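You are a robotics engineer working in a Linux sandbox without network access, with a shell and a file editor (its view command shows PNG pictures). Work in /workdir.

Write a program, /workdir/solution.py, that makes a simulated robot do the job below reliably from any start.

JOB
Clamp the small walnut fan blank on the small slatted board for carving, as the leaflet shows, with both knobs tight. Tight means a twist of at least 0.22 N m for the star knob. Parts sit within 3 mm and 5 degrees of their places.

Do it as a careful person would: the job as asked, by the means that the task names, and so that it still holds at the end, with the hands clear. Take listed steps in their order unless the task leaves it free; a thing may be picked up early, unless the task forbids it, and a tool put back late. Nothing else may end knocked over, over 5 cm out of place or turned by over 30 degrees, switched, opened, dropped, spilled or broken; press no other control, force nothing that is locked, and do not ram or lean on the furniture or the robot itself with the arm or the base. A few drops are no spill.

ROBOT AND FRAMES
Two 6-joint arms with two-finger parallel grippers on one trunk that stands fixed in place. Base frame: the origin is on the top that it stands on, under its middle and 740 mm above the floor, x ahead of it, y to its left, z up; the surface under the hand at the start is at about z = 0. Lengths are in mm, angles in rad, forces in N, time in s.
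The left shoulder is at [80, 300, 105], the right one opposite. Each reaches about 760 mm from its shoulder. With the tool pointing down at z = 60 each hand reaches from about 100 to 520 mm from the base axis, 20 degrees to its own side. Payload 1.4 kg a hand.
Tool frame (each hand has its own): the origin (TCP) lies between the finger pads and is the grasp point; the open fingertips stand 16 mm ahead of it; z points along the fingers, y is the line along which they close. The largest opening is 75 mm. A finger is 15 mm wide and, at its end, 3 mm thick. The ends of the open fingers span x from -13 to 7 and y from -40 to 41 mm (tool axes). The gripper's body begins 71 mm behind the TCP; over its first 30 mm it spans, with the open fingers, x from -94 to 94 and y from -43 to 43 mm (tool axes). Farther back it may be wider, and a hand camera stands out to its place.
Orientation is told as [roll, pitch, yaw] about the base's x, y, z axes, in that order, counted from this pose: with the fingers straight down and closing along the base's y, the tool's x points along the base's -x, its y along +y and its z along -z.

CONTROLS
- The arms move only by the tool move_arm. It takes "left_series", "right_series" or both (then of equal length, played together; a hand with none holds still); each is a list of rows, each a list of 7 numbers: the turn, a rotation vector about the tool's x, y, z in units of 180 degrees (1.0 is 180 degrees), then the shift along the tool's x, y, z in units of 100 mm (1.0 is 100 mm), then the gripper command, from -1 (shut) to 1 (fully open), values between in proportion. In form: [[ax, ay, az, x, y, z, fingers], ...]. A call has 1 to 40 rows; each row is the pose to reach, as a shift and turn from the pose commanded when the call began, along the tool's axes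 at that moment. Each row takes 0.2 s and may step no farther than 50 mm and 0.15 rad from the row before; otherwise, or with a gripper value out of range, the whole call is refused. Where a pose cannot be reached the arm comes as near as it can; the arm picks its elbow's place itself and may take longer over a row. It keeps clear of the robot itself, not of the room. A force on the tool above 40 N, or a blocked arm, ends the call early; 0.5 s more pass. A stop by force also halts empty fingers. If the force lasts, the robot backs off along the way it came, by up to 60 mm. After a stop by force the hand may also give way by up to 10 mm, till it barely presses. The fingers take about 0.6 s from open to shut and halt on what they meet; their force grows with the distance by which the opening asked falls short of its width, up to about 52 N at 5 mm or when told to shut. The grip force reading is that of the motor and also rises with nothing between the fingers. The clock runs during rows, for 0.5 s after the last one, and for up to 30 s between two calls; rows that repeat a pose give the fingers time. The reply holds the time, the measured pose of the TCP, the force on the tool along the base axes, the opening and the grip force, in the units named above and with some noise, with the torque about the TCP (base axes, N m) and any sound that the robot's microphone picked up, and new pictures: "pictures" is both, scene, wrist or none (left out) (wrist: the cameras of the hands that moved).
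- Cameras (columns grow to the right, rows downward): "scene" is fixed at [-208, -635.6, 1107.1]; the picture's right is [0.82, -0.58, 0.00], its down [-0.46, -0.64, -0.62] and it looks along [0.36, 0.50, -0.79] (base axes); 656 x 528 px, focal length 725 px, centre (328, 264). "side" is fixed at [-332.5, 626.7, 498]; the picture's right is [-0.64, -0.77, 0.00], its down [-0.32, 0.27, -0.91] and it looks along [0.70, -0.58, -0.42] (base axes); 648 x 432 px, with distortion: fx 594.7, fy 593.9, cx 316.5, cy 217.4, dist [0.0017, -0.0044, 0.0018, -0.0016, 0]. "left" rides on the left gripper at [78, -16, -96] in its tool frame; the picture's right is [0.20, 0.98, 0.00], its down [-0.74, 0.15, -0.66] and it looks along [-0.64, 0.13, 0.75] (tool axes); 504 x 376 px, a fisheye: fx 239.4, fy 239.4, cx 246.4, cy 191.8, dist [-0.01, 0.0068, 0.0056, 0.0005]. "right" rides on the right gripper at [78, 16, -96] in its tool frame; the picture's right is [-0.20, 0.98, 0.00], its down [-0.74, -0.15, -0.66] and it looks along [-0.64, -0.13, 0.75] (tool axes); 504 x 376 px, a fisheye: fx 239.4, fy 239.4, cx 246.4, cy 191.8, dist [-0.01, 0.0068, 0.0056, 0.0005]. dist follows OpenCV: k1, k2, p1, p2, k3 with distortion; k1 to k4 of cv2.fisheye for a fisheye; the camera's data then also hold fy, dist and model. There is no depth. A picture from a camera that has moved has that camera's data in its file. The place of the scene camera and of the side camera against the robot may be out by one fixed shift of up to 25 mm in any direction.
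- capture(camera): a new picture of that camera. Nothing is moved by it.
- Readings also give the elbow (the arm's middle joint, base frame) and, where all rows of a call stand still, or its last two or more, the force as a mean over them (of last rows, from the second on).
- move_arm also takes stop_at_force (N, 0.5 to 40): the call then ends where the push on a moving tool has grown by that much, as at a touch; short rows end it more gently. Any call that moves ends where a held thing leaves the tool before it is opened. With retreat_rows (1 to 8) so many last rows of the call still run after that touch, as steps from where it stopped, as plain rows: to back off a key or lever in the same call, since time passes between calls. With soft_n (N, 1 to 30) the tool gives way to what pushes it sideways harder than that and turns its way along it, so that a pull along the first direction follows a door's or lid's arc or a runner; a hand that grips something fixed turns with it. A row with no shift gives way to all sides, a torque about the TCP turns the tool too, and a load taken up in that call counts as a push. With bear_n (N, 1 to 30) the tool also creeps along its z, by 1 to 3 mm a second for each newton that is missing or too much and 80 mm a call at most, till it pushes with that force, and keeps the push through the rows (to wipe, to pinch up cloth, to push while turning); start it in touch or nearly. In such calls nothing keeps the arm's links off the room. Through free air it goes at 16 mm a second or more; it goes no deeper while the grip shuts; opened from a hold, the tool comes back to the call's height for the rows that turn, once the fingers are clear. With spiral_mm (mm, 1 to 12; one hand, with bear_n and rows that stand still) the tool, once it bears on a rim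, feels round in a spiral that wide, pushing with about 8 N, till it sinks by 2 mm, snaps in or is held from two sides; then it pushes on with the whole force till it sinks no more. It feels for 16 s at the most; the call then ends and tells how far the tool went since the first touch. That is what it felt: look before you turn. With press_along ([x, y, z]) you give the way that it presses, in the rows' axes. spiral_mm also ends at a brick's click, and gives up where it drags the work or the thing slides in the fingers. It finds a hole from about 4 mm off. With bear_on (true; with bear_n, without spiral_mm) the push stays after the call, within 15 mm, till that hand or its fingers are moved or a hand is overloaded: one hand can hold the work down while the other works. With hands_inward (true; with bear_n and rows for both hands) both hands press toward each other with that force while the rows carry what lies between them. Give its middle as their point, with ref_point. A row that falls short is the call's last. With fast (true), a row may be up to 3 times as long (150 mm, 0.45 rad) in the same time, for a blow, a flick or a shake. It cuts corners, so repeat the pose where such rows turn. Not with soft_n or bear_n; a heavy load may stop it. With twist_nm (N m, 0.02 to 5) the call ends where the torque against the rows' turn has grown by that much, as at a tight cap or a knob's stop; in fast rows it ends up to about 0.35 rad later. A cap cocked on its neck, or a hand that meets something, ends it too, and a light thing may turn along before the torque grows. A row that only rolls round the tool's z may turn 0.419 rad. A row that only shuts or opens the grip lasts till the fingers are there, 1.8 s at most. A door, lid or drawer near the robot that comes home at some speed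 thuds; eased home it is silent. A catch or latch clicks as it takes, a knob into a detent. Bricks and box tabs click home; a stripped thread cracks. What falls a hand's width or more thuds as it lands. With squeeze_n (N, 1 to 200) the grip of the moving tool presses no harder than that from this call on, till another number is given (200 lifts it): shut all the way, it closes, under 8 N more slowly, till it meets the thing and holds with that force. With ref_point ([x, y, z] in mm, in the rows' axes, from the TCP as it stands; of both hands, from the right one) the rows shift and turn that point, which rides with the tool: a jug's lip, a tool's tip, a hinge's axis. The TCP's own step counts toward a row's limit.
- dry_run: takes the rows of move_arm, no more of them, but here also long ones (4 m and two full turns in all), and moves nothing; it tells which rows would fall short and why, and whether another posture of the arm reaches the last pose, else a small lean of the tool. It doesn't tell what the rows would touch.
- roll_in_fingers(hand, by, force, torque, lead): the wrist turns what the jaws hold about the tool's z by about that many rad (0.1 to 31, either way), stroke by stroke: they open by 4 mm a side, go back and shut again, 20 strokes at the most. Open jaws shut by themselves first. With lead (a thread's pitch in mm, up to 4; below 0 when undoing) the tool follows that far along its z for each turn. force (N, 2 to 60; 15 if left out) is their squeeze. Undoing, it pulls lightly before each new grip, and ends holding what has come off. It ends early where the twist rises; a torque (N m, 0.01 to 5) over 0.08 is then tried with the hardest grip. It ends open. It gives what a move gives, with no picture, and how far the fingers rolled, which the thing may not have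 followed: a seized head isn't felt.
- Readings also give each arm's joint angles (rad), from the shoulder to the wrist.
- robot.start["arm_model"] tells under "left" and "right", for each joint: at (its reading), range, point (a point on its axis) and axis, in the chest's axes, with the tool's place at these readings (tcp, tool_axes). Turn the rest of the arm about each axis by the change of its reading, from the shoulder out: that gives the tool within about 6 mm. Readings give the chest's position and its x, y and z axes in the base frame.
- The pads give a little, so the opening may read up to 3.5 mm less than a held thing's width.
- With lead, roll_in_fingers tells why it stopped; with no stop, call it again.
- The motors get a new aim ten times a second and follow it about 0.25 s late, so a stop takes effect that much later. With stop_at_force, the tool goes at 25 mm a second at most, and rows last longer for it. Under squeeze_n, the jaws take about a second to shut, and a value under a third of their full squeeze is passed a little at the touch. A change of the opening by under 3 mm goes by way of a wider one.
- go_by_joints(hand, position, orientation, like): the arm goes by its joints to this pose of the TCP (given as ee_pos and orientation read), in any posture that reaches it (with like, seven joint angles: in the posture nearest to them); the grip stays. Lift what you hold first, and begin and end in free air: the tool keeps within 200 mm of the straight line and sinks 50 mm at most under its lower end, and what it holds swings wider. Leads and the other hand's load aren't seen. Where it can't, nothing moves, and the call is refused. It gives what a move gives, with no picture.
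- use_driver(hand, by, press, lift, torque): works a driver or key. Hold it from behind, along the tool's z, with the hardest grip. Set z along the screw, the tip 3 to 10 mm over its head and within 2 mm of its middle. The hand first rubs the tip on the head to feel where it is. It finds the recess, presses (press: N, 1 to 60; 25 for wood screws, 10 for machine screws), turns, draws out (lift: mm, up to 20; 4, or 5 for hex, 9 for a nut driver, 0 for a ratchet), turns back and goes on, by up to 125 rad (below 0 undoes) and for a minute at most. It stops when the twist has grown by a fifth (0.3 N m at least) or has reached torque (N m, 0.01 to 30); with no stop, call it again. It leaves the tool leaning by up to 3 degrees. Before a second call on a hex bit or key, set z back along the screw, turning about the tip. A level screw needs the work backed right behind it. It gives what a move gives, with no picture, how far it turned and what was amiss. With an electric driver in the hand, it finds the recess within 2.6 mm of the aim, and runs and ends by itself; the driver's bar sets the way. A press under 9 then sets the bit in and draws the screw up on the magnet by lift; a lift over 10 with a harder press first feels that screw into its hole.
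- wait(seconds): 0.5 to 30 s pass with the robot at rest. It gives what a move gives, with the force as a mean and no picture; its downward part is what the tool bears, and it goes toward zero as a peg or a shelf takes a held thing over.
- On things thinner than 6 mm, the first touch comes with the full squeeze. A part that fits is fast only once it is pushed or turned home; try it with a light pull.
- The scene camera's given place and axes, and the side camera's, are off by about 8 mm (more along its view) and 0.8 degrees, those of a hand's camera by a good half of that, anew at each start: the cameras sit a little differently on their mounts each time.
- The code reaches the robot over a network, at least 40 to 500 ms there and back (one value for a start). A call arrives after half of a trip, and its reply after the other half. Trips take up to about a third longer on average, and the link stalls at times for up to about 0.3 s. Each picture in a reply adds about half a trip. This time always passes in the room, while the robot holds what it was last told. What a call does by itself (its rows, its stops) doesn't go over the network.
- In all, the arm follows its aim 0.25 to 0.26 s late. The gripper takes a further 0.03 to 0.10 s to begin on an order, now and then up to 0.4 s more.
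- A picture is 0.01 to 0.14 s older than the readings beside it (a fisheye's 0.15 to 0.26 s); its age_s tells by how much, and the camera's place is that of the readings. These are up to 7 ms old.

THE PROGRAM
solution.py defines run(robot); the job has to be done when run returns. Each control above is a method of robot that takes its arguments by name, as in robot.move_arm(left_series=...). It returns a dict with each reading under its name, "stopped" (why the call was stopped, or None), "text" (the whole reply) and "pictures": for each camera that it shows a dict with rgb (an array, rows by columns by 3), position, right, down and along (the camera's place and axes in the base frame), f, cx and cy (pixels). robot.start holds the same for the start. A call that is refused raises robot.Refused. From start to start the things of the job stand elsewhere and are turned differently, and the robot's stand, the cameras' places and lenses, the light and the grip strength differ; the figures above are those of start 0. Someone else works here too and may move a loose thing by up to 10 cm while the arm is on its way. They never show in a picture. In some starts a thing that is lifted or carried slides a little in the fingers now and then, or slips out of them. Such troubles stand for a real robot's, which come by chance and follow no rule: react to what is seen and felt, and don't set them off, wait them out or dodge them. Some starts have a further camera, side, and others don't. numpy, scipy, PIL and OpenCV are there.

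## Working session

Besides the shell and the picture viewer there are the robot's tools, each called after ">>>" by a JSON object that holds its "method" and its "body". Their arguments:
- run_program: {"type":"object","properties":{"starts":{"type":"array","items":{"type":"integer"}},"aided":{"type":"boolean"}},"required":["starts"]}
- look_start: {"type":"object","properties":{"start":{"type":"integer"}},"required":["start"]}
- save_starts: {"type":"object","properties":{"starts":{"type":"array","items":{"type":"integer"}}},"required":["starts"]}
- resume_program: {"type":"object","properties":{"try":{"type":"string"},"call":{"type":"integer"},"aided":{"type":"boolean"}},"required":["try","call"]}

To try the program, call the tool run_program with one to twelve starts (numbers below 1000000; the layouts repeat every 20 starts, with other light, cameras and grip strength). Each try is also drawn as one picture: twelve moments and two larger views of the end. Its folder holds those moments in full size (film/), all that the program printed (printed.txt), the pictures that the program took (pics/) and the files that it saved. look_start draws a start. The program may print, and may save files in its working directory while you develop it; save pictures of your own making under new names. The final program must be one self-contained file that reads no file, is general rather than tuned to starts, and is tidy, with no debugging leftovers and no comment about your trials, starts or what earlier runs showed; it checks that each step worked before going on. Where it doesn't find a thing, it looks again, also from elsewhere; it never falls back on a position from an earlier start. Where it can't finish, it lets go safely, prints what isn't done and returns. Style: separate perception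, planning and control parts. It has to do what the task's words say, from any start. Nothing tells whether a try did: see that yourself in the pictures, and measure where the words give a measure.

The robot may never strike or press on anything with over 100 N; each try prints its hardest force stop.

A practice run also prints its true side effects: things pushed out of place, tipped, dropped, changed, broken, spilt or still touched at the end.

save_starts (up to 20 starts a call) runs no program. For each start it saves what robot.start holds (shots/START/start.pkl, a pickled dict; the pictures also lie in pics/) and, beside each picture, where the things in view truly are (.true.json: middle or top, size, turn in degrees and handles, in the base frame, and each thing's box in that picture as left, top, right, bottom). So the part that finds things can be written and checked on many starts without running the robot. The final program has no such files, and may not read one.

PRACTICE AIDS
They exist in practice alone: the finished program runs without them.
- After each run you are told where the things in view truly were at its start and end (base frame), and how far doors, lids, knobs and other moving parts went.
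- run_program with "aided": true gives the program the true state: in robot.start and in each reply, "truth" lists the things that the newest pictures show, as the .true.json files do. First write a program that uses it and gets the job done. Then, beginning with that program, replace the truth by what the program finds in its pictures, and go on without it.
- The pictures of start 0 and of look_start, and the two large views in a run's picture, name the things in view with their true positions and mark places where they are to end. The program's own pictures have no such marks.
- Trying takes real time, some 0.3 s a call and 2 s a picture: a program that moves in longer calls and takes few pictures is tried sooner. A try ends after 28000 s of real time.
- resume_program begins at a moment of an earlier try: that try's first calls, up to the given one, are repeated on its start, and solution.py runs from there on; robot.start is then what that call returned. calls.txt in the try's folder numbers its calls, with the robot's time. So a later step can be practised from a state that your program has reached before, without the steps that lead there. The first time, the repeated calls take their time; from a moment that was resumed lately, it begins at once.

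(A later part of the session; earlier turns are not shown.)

View /workdir/runs/029_start503/film.png

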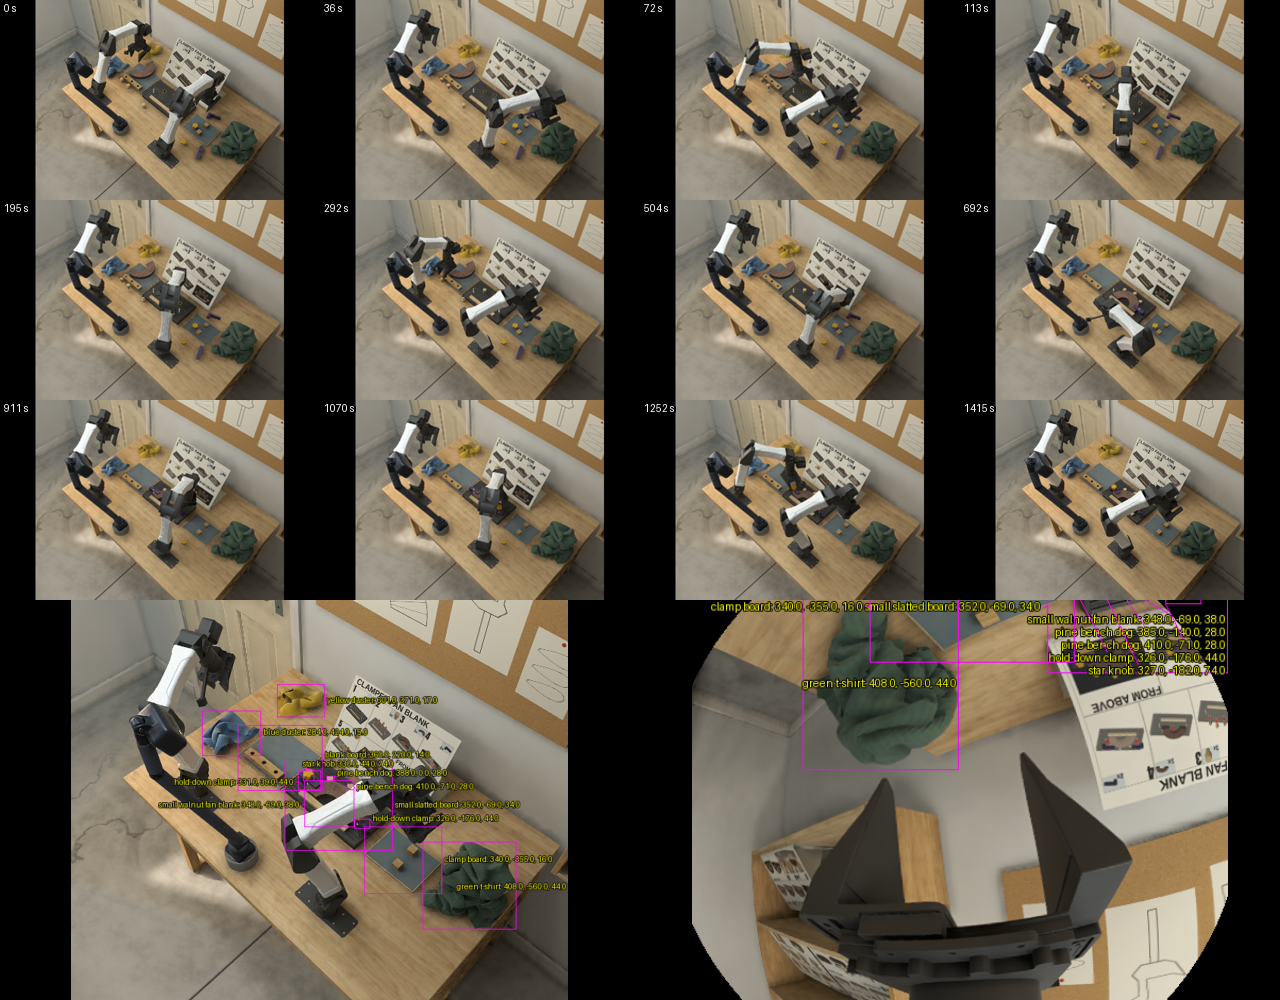

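>>> {"method": "run_program", "body": {"starts": [508,509,510,511,512,513]}}

```text
start 508: the program ran to its end; ended at 1365 s after 743 calls; force stops 0; side effects: none; picture: runs/030_start508/film.png
truly, at the start (base frame, mm): small slatted board middle [348.0, 27.0, 34.0], turned -88.0 degrees; small walnut fan blank middle [456.0, 337.0, 19.0], turned 168.0 degrees; pine bench dog middle [353.0, 346.0, 28.0], turned -3.0 degrees; pine bench dog middle [196.0, 254.0, 19.0], turned 120.0 degrees; pine bench dog middle [218.0, 119.0, 19.0], turned 129.0 degrees; hold-down clamp middle [222.0, -263.0, 8.0], turned 71.0 degrees; hold-down clamp middle [170.0, -156.0, 8.0], turned 104.0 degrees; star knob middle [454.0, -306.0, 13.0], turned 35.0 degrees; star knob middle [340.0, -182.0, 22.0], turned -47.0 degrees; blank board middle [346.0, 316.0, 14.0], turned -89.0 degrees; clamp board middle [340.0, -255.0, 16.0], turned -90.0 degrees; green t-shirt middle [408.0, -460.0, 44.0], its own corners (two of the hem, then the upper outer ends) [[400.0, -366.0, 3.0], [427.0, -470.0, 2.0], [279.0, -379.0, 12.0], [467.0, -391.0, 1.0]], the middle of its top edge [376.0, -570.0, 4.0], 12% lying open; blue duster middle [284.0, 524.0, 15.0], its own corners [[260.0, 517.0, 6.0], [215.0, 492.0, 1.0], [394.0, 495.0, 1.0], [390.0, 620.0, 1.0]], 35% lying open; yellow duster middle [601.0, 471.0, 17.0], its own corners [[516.0, 501.0, 1.0], [499.0, 463.0, 1.0], [676.0, 467.0, 1.0], [649.0, 538.0, 3.0]], 29% lying open; clamping leaflet middle [579.0, 13.0, 133.0], turned -88.0 degrees; folding board middle [440.0, 360.0, -295.0], turned -90.0 degrees
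truly, at the end (base frame, mm): small slatted board middle [348.0, 27.0, 34.0], turned -89.0 degrees; small walnut fan blank middle [343.0, 29.0, 38.0], turned -89.0 degrees; pine bench dog middle [407.0, 27.0, 28.0], turned 166.0 degrees; pine bench dog middle [381.0, 97.0, 28.0], turned -40.0 degrees; pine bench dog middle [383.0, -42.0, 28.0], turned -74.0 degrees; hold-down clamp middle [323.0, 134.0, 44.0], turned -90.0 degrees; hold-down clamp middle [326.0, -82.0, 44.0], turned 91.0 degrees; star knob middle [322.0, 139.0, 74.0], turned -52.0 degrees; star knob middle [327.0, -87.0, 74.0], turned -129.0 degrees; green t-shirt middle [408.0, -460.0, 44.0], its own corners (two of the hem, then the upper outer ends) [[400.0, -366.0, 3.0], [427.0, -470.0, 2.0], [279.0, -379.0, 12.0], [467.0, -391.0, 1.0]], the middle of its top edge [376.0, -570.0, 4.0], 12% lying open; blank board middle [346.0, 316.0, 14.0], turned -89.0 degrees; blue duster middle [284.0, 524.0, 15.0], its own corners [[260.0, 517.0, 6.0], [215.0, 492.0, 1.0], [394.0, 495.0, 1.0], [390.0, 620.0, 1.0]], 35% lying open; clamp board middle [340.0, -255.0, 16.0], turned -90.0 degrees; yellow duster middle [601.0, 471.0, 17.0], its own corners [[516.0, 501.0, 1.0], [499.0, 463.0, 1.0], [676.0, 467.0, 1.0], [649.0, 538.0, 3.0]], 29% lying open
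truly, parts that move: mailer left front ear turns from 90 (shut) to 0 (open) degrees: -0 at the start, -0 to -0 on the way, -0 at the end; mailer front wall turns from 90 (shut) to 0 (open) degrees: 0 at the start, 0 to 0 on the way, 0 at the end
Setback: the bench dog is not where it was
The blank is clamped and both knobs are tight.

start 509: the program ran to its end; ended at 1031 s after 638 calls; force stops 0; side effects: none; picture: runs/030_start509/film.png
truly, at the start (base frame, mm): small slatted board middle [350.0, -70.0, 34.0], turned -90.0 degrees; small walnut fan blank middle [398.0, 220.0, 20.0], turned -90.0 degrees; pine bench dog middle [233.0, 251.0, 19.0], turned 148.0 degrees; pine bench dog middle [226.0, 157.0, 19.0], turned 66.0 degrees; pine bench dog middle [224.0, -107.0, 19.0], turned 112.0 degrees; hold-down clamp middle [465.0, -392.0, 8.0], turned 162.0 degrees; hold-down clamp middle [125.0, -432.0, 8.0], turned 73.0 degrees; star knob middle [257.0, -259.0, 13.0], turned -178.0 degrees; star knob middle [480.0, -310.0, 13.0], turned 143.0 degrees; clamp board middle [340.0, -355.0, 16.0], turned -90.0 degrees; blank board middle [360.0, 220.0, 14.0], turned -90.0 degrees; blue duster middle [284.0, 424.0, 15.0], its own corners [[260.0, 417.0, 6.0], [215.0, 392.0, 1.0], [394.0, 395.0, 1.0], [390.0, 520.0, 1.0]], 35% lying open; yellow duster middle [601.0, 371.0, 17.0], its own corners [[516.0, 401.0, 1.0], [499.0, 363.0, 1.0], [676.0, 367.0, 1.0], [649.0, 438.0, 3.0]], 29% lying open; green t-shirt middle [408.0, -560.0, 44.0], its own corners (two of the hem, then the upper outer ends) [[400.0, -466.0, 3.0], [427.0, -570.0, 2.0], [279.0, -479.0, 12.0], [467.0, -491.0, 1.0]], the middle of its top edge [376.0, -670.0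, 4.0], 12% lying open; clamping leaflet middle [582.0, -51.0, 133.0], turned -88.0 degrees; folded green t-shirt middle [474.0, -484.0, -271.0], turned -89.0 degrees
truly, at the end (base frame, mm): small slatted board middle [351.0, -69.0, 34.0], turned -91.0 degrees; small walnut fan blank middle [346.0, -68.0, 38.0], turned -91.0 degrees; pine bench dog middle [386.0, -1.0, 28.0], turned -46.0 degrees; pine bench dog middle [409.0, -70.0, 28.0], turned 73.0 degrees; pine bench dog middle [384.0, -140.0, 28.0], turned 47.0 degrees; hold-down clamp middle [325.0, -176.0, 44.0], turned 91.0 degrees; hold-down clamp middle [329.0, 39.0, 44.0], turned -92.0 degrees; star knob middle [330.0, 44.0, 74.0], turned 6.0 degrees; star knob middle [326.0, -182.0, 74.0], turned 157.0 degrees; blue duster middle [284.0, 424.0, 15.0], its own corners [[260.0, 417.0, 6.0], [215.0, 392.0, 1.0], [394.0, 395.0, 1.0], [390.0, 520.0, 1.0]], 35% lying open; clamp board middle [340.0, -355.0, 16.0], turned -90.0 degrees; green t-shirt middle [408.0, -560.0, 44.0], its own corners (two of the hem, then the upper outer ends) [[400.0, -466.0, 3.0], [427.0, -570.0, 2.0], [279.0, -479.0, 12.0], [467.0, -491.0, 1.0]], the middle of its top edge [376.0, -670.0, 4.0], 12% lying open; blank board middle [360.0, 220.0, 14.0], turned -90.0 degrees; yellow duster middle [601.0, 371.0, 17.0], its own corners [[516.0, 401.0, 1.0], [499.0, 363.0, 1.0], [676.0, 367.0, 1.0], [649.0, 438.0, 3.0]], 29% lying open
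Setback: the bench dog is not where it was
The blank is clamped and both knobs are tight.

start 510: the program ran to its end; ended at 985 s after 581 calls; force stops 0; side effects: none; picture: runs/030_start510/film.png
truly, at the start (base frame, mm): small slatted board middle [350.0, -70.0, 34.0], turned -90.0 degrees; small walnut fan blank middle [398.0, 220.0, 20.0], turned -90.0 degrees; pine bench dog middle [196.0, 77.0, 19.0], turned -18.0 degrees; pine bench dog middle [221.0, 132.0, 19.0], turned -180.0 degrees; pine bench dog middle [232.0, 275.0, 19.0], turned 118.0 degrees; hold-down clamp middle [412.0, -416.0, 12.0], turned -174.0 degrees; hold-down clamp middle [188.0, -105.0, 8.0], turned -33.0 degrees; star knob middle [214.0, -373.0, 13.0], turned 74.0 degrees; star knob middle [166.0, -187.0, 13.0], turned -118.0 degrees; clamp board middle [362.0, -360.0, 16.0], turned -88.0 degrees; blank board middle [360.0, 220.0, 14.0], turned -90.0 degrees; blue duster middle [284.0, 424.0, 15.0], its own corners [[260.0, 417.0, 6.0], [215.0, 392.0, 1.0], [394.0, 395.0, 1.0], [390.0, 520.0, 1.0]], 35% lying open; yellow duster middle [601.0, 371.0, 17.0], its own corners [[516.0, 401.0, 1.0], [499.0, 363.0, 1.0], [676.0, 367.0, 1.0], [649.0, 438.0, 3.0]], 29% lying open; clamping leaflet middle [581.0, -119.0, 133.0], turned -90.0 degrees; green t-shirt middle [408.0, -560.0, 44.0], its own corners (two of the hem, then the upper outer ends) [[400.0, -466.0, 3.0], [427.0, -570.0, 2.0], [279.0, -479.0, 12.0], [467.0, -491.0, 1.0]], the middle of its top edge [376.0, -670.0, 4.0], 12% lying open; folding board middle [440.0, 260.0, -295.0], turned -90.0 degrees
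truly, at the end (base frame, mm): small slatted board middle [351.0, -70.0, 34.0], turned -90.0 degrees; small walnut fan blank middle [347.0, -70.0, 38.0], turned -90.0 degrees; pine bench dog middle [386.0, -140.0, 28.0], turned -75.0 degrees; pine bench dog middle [385.0, 0.0, 28.0], turned -30.0 degrees; pine bench dog middle [409.0, -70.0, 28.0], turned -73.0 degrees; hold-down clamp middle [327.0, 38.0, 44.0], turned -90.0 degrees; hold-down clamp middle [328.0, -177.0, 44.0], turned 90.0 degrees; star knob middle [328.0, 43.0, 74.0], turned 88.0 degrees; star knob middle [328.0, -183.0, 74.0], turned 174.0 degrees; blue duster middle [284.0, 424.0, 15.0], its own corners [[260.0, 417.0, 6.0], [215.0, 392.0, 1.0], [394.0, 395.0, 1.0], [390.0, 520.0, 1.0]], 35% lying open; clamp board middle [362.0, -360.0, 16.0], turned -88.0 degrees; green t-shirt middle [408.0, -560.0, 44.0], its own corners (two of the hem, then the upper outer ends) [[400.0, -466.0, 3.0], [427.0, -570.0, 2.0], [279.0, -479.0, 12.0], [467.0, -491.0, 1.0]], the middle of its top edge [376.0, -670.0, 4.0], 12% lying open; blank board middle [360.0, 220.0, 14.0], turned -90.0 degrees; yellow duster middle [601.0, 371.0, 17.0], its own corners [[516.0, 401.0, 1.0], [499.0, 363.0, 1.0], [676.0, 367.0, 1.0], [649.0, 438.0, 3.0]], 29% lying open; clamping leaflet middle [581.0, -119.0, 133.0], turned -90.0 degrees
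The blank is clamped and both knobs are tight.

start 511: the program ran to its end; ended at 1500 s after 813 calls; force stops 0; side effects: none; picture: runs/030_start511/film.png
truly, at the start (base frame, mm): small slatted board middle [350.0, 130.0, 34.0], turned -90.0 degrees; small walnut fan blank middle [398.0, 420.0, 20.0], turned -90.0 degrees; pine bench dog middle [234.0, 323.0, 12.0], turned -159.0 degrees; pine bench dog middle [199.0, 356.0, 19.0], turned 27.0 degrees; pine bench dog middle [237.0, 414.0, 19.0], turned -118.0 degrees; hold-down clamp middle [185.0, -67.0, 8.0], turned -13.0 degrees; hold-down clamp middle [315.0, -186.0, 26.0], turned 93.0 degrees; star knob middle [375.0, -99.0, 22.0], turned -73.0 degrees; star knob middle [205.0, -146.0, 13.0], turned -79.0 degrees; clamp board middle [340.0, -155.0, 16.0], turned -90.0 degrees; green t-shirt middle [408.0, -360.0, 44.0], its own corners (two of the hem, then the upper outer ends) [[400.0, -266.0, 3.0], [427.0, -370.0, 2.0], [279.0, -279.0, 12.0], [467.0, -291.0, 1.0]], the middle of its top edge [376.0, -470.0, 4.0], 12% lying open; blank board middle [360.0, 420.0, 14.0], turned -90.0 degrees; clamping leaflet middle [584.0, 155.0, 133.0], turned -88.0 degrees; yellow duster middle [601.0, 571.0, 17.0], its own corners [[516.0, 601.0, 1.0], [499.0, 563.0, 1.0], [676.0, 567.0, 1.0], [649.0, 638.0, 3.0]], 29% lying open; blue duster middle [284.0, 624.0, 15.0], its own corners [[260.0, 617.0, 6.0], [215.0, 592.0, 1.0], [394.0, 595.0, 1.0], [390.0, 720.0, 1.0]], 35% lying open; folding board middle [440.0, 460.0, -295.0], turned -90.0 degrees
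truly, at the end (base frame, mm): small slatted board middle [351.0, 130.0, 34.0], turned -90.0 degrees; small walnut fan blank middle [348.0, 131.0, 38.0], turned -90.0 degrees; pine bench dog middle [385.0, 60.0, 28.0], turned -16.0 degrees; pine bench dog middle [410.0, 130.0, 28.0], turned -173.0 degrees; pine bench dog middle [386.0, 200.0, 28.0], turned -13.0 degrees; hold-down clamp middle [329.0, 238.0, 44.0], turned -90.0 degrees; hold-down clamp middle [327.0, 23.0, 44.0], turned 88.0 degrees; star knob middle [328.0, 17.0, 74.0], turned -169.0 degrees; star knob middle [328.0, 243.0, 74.0], turned 132.0 degrees; blank board middle [360.0, 420.0, 14.0], turned -90.0 degrees; green t-shirt middle [408.0, -360.0, 44.0], its own corners (two of the hem, then the upper outer ends) [[400.0, -266.0, 3.0], [427.0, -370.0, 2.0], [279.0, -279.0, 12.0], [467.0, -291.0, 1.0]], the middle of its top edge [376.0, -470.0, 4.0], 12% lying open; blue duster middle [284.0, 624.0, 15.0], its own corners [[260.0, 617.0, 6.0], [215.0, 592.0, 1.0], [394.0, 595.0, 1.0], [390.0, 720.0, 1.0]], 35% lying open; clamp board middle [340.0, -155.0, 16.0], turned -90.0 degrees; clamping leaflet middle [584.0, 155.0, 133.0], turned -88.0 degrees; yellow duster middle [601.0, 571.0, 17.0], its own corners [[516.0, 601.0, 1.0], [499.0, 563.0, 1.0], [676.0, 567.0, 1.0], [649.0, 638.0, 3.0]], 29% lying open
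The blank is clamped and both knobs are tight.

start 512: the program ran to its end; ended at 1206 s after 710 calls; force stops 0; side effects: none; picture: runs/030_start512/film.png
truly, at the start (base frame, mm): small slatted board middle [314.0, 162.0, 34.0], turned 176.0 degrees; small walnut fan blank middle [388.0, 481.0, 20.0], turned -90.0 degrees; pine bench dog middle [316.0, 527.0, 21.0], turned -125.0 degrees; pine bench dog middle [315.0, 307.0, 19.0], turned 78.0 degrees; pine bench dog middle [222.0, 324.0, 19.0], turned 45.0 degrees; hold-down clamp middle [336.0, -64.0, 17.0], turned 83.0 degrees; hold-down clamp middle [179.0, -66.0, 8.0], turned 131.0 degrees; star knob middle [221.0, -184.0, 13.0], turned -151.0 degrees; star knob middle [461.0, -168.0, 13.0], turned -149.0 degrees; green t-shirt middle [408.0, -309.0, 42.0], its own corners (two of the hem, then the upper outer ends) [[400.0, -216.0, 3.0], [427.0, -320.0, 2.0], [278.0, -230.0, 12.0], [467.0, -241.0, 1.0]], the middle of its top edge [376.0, -420.0, 4.0], 12% lying open; blank board middle [350.0, 480.0, 14.0], turned -90.0 degrees; clamp board middle [333.0, -107.0, 16.0], turned -90.0 degrees; clamping leaflet middle [610.0, 131.0, 133.0], turned -90.0 degrees; yellow duster middle [601.0, 621.0, 17.0], its own corners [[516.0, 651.0, 1.0], [499.0, 613.0, 1.0], [676.0, 617.0, 1.0], [649.0, 688.0, 3.0]], 29% lying open; blue duster middle [284.0, 674.0, 15.0], its own corners [[260.0, 667.0, 6.0], [215.0, 642.0, 1.0], [394.0, 645.0, 1.0], [390.0, 770.0, 1.0]], 35% lying open
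truly, at the end (base frame, mm): small slatted board middle [314.0, 161.0, 34.0], turned 176.0 degrees; small walnut fan blank middle [313.0, 164.0, 38.0], turned 176.0 degrees; pine bench dog middle [381.0, 122.0, 28.0], turned 11.0 degrees; pine bench dog middle [242.0, 131.0, 28.0], turned 14.0 degrees; pine bench dog middle [309.0, 103.0, 28.0], turned -139.0 degrees; hold-down clamp middle [422.0, 178.0, 44.0], turned 176.0 degrees; hold-down clamp middle [208.0, 191.0, 44.0], turned -4.0 degrees; star knob middle [202.0, 191.0, 74.0], turned 47.0 degrees; star knob middle [428.0, 177.0, 74.0], turned 110.0 degrees; green t-shirt middle [408.0, -309.0, 42.0], its own corners (two of the hem, then the upper outer ends) [[400.0, -216.0, 3.0], [427.0, -320.0, 2.0], [278.0, -230.0, 12.0], [467.0, -241.0, 1.0]], the middle of its top edge [376.0, -420.0, 4.0], 12% lying open; blank board middle [350.0, 481.0, 14.0], turned -90.0 degrees; blue duster middle [284.0, 674.0, 15.0], its own corners [[260.0, 667.0, 6.0], [215.0, 642.0, 1.0], [394.0, 645.0, 1.0], [390.0, 770.0, 1.0]], 35% lying open; clamp board middle [333.0, -107.0, 16.0], turned -90.0 degrees
Setback: the fan blank is not where it was
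The blank is clamped and both knobs are tight.

start 513: the program ran to its end; ended at 2447 s after 1937 calls; force stops 0; side effects: none; picture: runs/030_start513/film.png
truly, at the start (base frame, mm): small slatted board middle [345.0, 30.0, 34.0], turned -89.0 degrees; small walnut fan blank middle [398.0, 320.0, 20.0], turned -90.0 degrees; pine bench dog middle [218.0, 213.0, 19.0], turned 166.0 degrees; pine bench dog middle [252.0, 355.0, 19.0], turned -178.0 degrees; pine bench dog middle [209.0, 126.0, 19.0], turned 42.0 degrees; hold-down clamp middle [352.0, -272.0, 26.0], turned 42.0 degrees; hold-down clamp middle [288.0, -293.0, 26.0], turned 91.0 degrees; star knob middle [196.0, -21.0, 13.0], turned -54.0 degrees; star knob middle [226.0, -272.0, 13.0], turned 177.0 degrees; blank board middle [360.0, 320.0, 14.0], turned -90.0 degrees; clamp board middle [342.0, -255.0, 16.0], turned -86.0 degrees; green t-shirt middle [408.0, -460.0, 44.0], its own corners (two of the hem, then the upper outer ends) [[400.0, -366.0, 3.0], [427.0, -470.0, 2.0], [279.0, -379.0, 12.0], [467.0, -391.0, 1.0]], the middle of its top edge [376.0, -570.0, 4.0], 12% lying open; blue duster middle [284.0, 524.0, 15.0], its own corners [[260.0, 517.0, 6.0], [215.0, 492.0, 1.0], [394.0, 495.0, 1.0], [390.0, 620.0, 1.0]], 35% lying open; yellow duster middle [601.0, 471.0, 17.0], its own corners [[516.0, 501.0, 1.0], [499.0, 463.0, 1.0], [676.0, 467.0, 1.0], [649.0, 538.0, 3.0]], 29% lying open; clamping leaflet middle [580.0, -5.0, 133.0], turned -89.0 degrees
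truly, at the end (base frame, mm): small slatted board middle [346.0, 30.0, 34.0], turned -88.0 degrees; small walnut fan blank middle [341.0, 29.0, 38.0], turned -88.0 degrees; pine bench dog middle [404.0, 31.0, 28.0], turned -9.0 degrees; pine bench dog middle [382.0, -39.0, 28.0], turned 18.0 degrees; pine bench dog middle [379.0, 101.0, 28.0], turned -99.0 degrees; hold-down clamp middle [359.0, -275.0, 26.0], turned 55.0 degrees; hold-down clamp middle [327.0, -78.0, 44.0], turned 90.0 degrees; star knob middle [196.0, -21.0, 13.0], turned -54.0 degrees; star knob middle [226.0, -272.0, 13.0], turned 177.0 degrees; green t-shirt middle [408.0, -460.0, 44.0], its own corners (two of the hem, then the upper outer ends) [[400.0, -366.0, 3.0], [427.0, -470.0, 2.0], [279.0, -380.0, 10.0], [467.0, -391.0, 1.0]], the middle of its top edge [376.0, -570.0, 4.0], 12% lying open; blank board middle [360.0, 320.0, 14.0], turned -90.0 degrees; blue duster middle [284.0, 524.0, 15.0], its own corners [[260.0, 517.0, 6.0], [215.0, 492.0, 1.0], [394.0, 495.0, 1.0], [390.0, 620.0, 1.0]], 35% lying open; clamp board middle [340.0, -253.0, 16.0], turned -86.0 degrees; yellow duster middle [601.0, 471.0, 17.0], its own corners [[516.0, 501.0, 1.0], [499.0, 463.0, 1.0], [676.0, 467.0, 1.0], [649.0, 538.0, 3.0]], 29% lying open
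truly, parts that move: door lever turns from 0 (shut) to 40 (open) degrees: -0 at the start, -0 to -0 on the way, -0 at the end
Setback: the clamp does not sit in its place
Setback: a clamp is nowhere to be seen
Setback: the right hand is not where it was sent
Setback: the right hand is not where it was sent
Setback: the right hand is not where it was sent
Setback: the right hand is not where it was sent
Setback: the clamp does not go into its place
Setback: the clamp does not go into its place
Setback: the clamp does not go into its place
Setback: the clamp does not go into its place
Setback: the clamp does not go into its place
Setback: the clamp does not go into its place
Not done: clamp not fitted; clamp not fitted; star knob not fitted; star knob not fitted; star knob not tight; star knob not tight.
```

```bash
cd /workdir; cat runs/030_start513/printed.txt | head -30; ls runs/030_start513/pics | wc -l; ls runs/030_start513/pics | grep png | tr '\n' ' ' | cut -c1-2500; cat exp/picws.py; cat mont.py
```

```text
Setback: the clamp does not sit in its place
Setback: a clamp is nowhere to be seen
Setback: the right hand is not where it was sent
Setback: the right hand is not where it was sent
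Setback: the right hand is not where it was sent
Setback: the right hand is not where it was sent
Setback: the clamp does not go into its place
Setback: the clamp does not go into its place
Setback: the clamp does not go into its place
Setback: the clamp does not go into its place
Setback: the clamp does not go into its place
Setback: the clamp does not go into its place
Not done: clamp not fitted; clamp not fitted; star knob not fitted; star knob not fitted; star knob not tight; star knob not tight.
458
000_left.png 000_right.png 000_scene.png 000_side.png 008_left.png 012_left.png 015_left.png 019_left.png 022_left.png 026_left.png 029_left.png 034_right.png 038_right.png 041_right.png 045_right.png 048_right.png 052_right.png 055_right.png 061_left.png 064_left.png 069_left.png 073_left.png 076_left.png 084_right.png 088_right.png 092_right.png 096_right.png 099_right.png 1018_right.png 1021_right.png 1039_right.png 1042_right.png 1057_right.png 105_left.png 1066_right.png 1070_right.png 1073_right.png 1076_right.png 1080_right.png 1085_right.png 1090_right.png 1093_right.png 110_left.png 1168_right.png 116_left.png 1171_right.png 1185_right.png 1188_right.png 1204_right.png 120_left.png 1213_right.png 1216_right.png 1219_right.png 1222_right.png 1226_right.png 1231_right.png 1236_right.png 1239_right.png 1308_right.png 1311_right.png 131_left.png 135_left.png 1374_right.png 1377_right.png 140_left.png 1438_right.png 1447_right.png 1450_right.png 1453_right.png 1456_right.png 1460_right.png 1465_right.png 1470_right.png 1473_right.png 147_left.png 150_left.png 1545_right.png 1548_right.png 1608_right.png 1611_right.png 164_left.png 1683_right.png 168_left.png 1692_right.png 1695_right.png 1698_right.png 1702_right.png 1706_right.png 1711_right.png 1716_right.png 1719_right.png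 173_left.png 1787_right.png 1790_right.png 179_left.png 182_left.png 1842_right.png 1845_right.png 1860_right.png 1870_right.png 1873_right.png 1876_right.png 1879_right.png 1883_right.png 1888_right.png 1893_right.png 1896_right.png 193_left.png 1965_right.png 1968_right.png 196_left.png 1982_right.png 1985_right.png 2000_right.png 201_left.png 207_left.png 210_left.png 221_left.png 226_left.png 232_right.png 237_right.png 242_right.png 245_right.png 256_right.png 259_right.png 264_right.png 267_right.png 273_right.png 276_right.png 280_right.png 283_right.png 289_left.png 292_left.png 295_left.png 298_left.png 301_left.png 304_left.png 308_left.png 312_right.png 315_right.png 318_right.png 321_right.png 324_right.png 328_right.png 331_right.png 335_left.png 338_left.png 342_left.png 345_left.png 353_right.png 356_right.png 359_right.png 362_right.png 368_left.png 371_left.png 374_left.png 377_left.png 382_right.png 386_right.png 389_right.png 392_right.png 397_left.png 401_left.png 405_left.png 408_left.png 413_right.png 417_right.png 421_right.png 424_right.png 429_left.png 432_left.png 436_left.png 439_left.png 445_right.png 448_right.png 451_right.png 455_right.png 458_right.
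"picload(run) -> workshop rebuilt from the pics/ folder of an unaided run (no log.pkl), all views"
from ws import *
import glob
from PIL import Image
def picviews(run):
    V=[];rest={};last={};lag={h:0 for h in HANDS}
    for f in sorted(glob.glob(f'/workdir/runs/{run}/pics/*_left.png')+glob.glob(f'/workdir/runs/{run}/pics/*_right.png'),key=lambda f:int(f.split('/')[-1].split('_')[0])):
        n,h=f.split('/')[-1][:-4].split('_');p=json.load(open(f[:-4]+'.json'));p['rgb']=np.array(Image.open(f).convert('RGB'))
        u,_,vt=np.linalg.svd(np.c_[p['right'],p['down'],p['along']]);q=inverse(h,frame(u@vt,p['position'])@inv(CAMERA_MOUNT[h]))
        if h in last:lag[h]=np.clip(lag[h]+(q[0]-last[h])/.002,-1,1)
        last[h]=q[0]
        if int(n)==0:rest[h]=q;continue
        v=View(h,p,q,lag[h],75.,None);v.i=int(n);V.append(v)
    for h in HANDS:
        b=bench_colour([v.picture for v in V if v.hand==h][:7])
        for v in V:
            if v.hand==h:v.bench=b
    st={}
    for h in HANDS:T=forward(h,rest[h]);st.update({h+'_ee_pos':T[:3,3],h+'_orientation':tool_angles(T),h+'_gripper_width':75.})
    return st,V
def picload(run,fresh=False):
    st,V=picviews(run);f=f'/workdir/v/ws_{run}.pkl';w=Workshop(types.SimpleNamespace(start=st));C=w.calibration;sw,S=V[:14],V[:24]
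    if fresh or not os.path.exists(f):
        for h in HANDS:C.measure_mount([v for v in sw if v.hand==h])
        find_board(C,[C.place(v) for v in sw])
        for v in S[14:]:
            if g:=sight_board(C.place(v),align_board(v,C.board),(10,.04)):C.sightings.append(g);C.solve((30,10))
        C.solve();[C.place(v) for v in S]
        fx=find_leaflet(S,[(BOARD,C.board)]);fx+=find_trays(S,w.fixtures+fx+[(BOARD,C.board)])
        pickle.dump(([a.values for a in C.arms.values()],C.board,[([LEAFLET,*TRAYS].index(a),b) for a,b in fx]),open(f,'wb'))
    vals,C.board,fx=pickle.load(open(f,'rb'));w.fixtures+=[([LEAFLET,*TRAYS][a],b) for a,b in fx]
    for a,x in zip(C.arms.values(),vals):a.values=x
    for v in V:C.place(v)
    w.cloth=find_cloth(S,w.fixtures[:2])
    return w,V,S
def ps(k,P):return '%s T%d y%d'%(k.middle(P).round(1),np.degrees(np.arccos(np.clip(P[2,2],-1,1))),np.degrees(yaw_of(P)))
import sys
from PIL import Image, ImageDraw
def mont(files,out,cols=3,scale=1.0,labels=None):
    ims=[Image.open(f).convert('RGB') if isinstance(f,str) else Image.fromarray(f) for f in files]
    w=int(max(i.width for i in ims)*scale);h=int(max(i.height for i in ims)*scale)
    rows=(len(ims)+cols-1)//cols
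    M=Image.new('RGB',(w*cols,h*rows))
    for k,i in enumerate(ims):
        if scale!=1: i=i.resize((int(i.width*scale),int(i.height*scale)),Image.LANCZOS)
        l=labels[k] if labels else (files[k][-22:] if isinstance(files[k],str) else str(k))
        ImageDraw.Draw(i).text((3,3),str(l),fill=(0,255,0))
        M.paste(i,((k%cols)*w,(k//cols)*h))
    M.save(out)
if __name__=='__main__':
    mont(sys.argv[4:],sys.argv[1],int(sys.argv[2]),float(sys.argv[3]))
```

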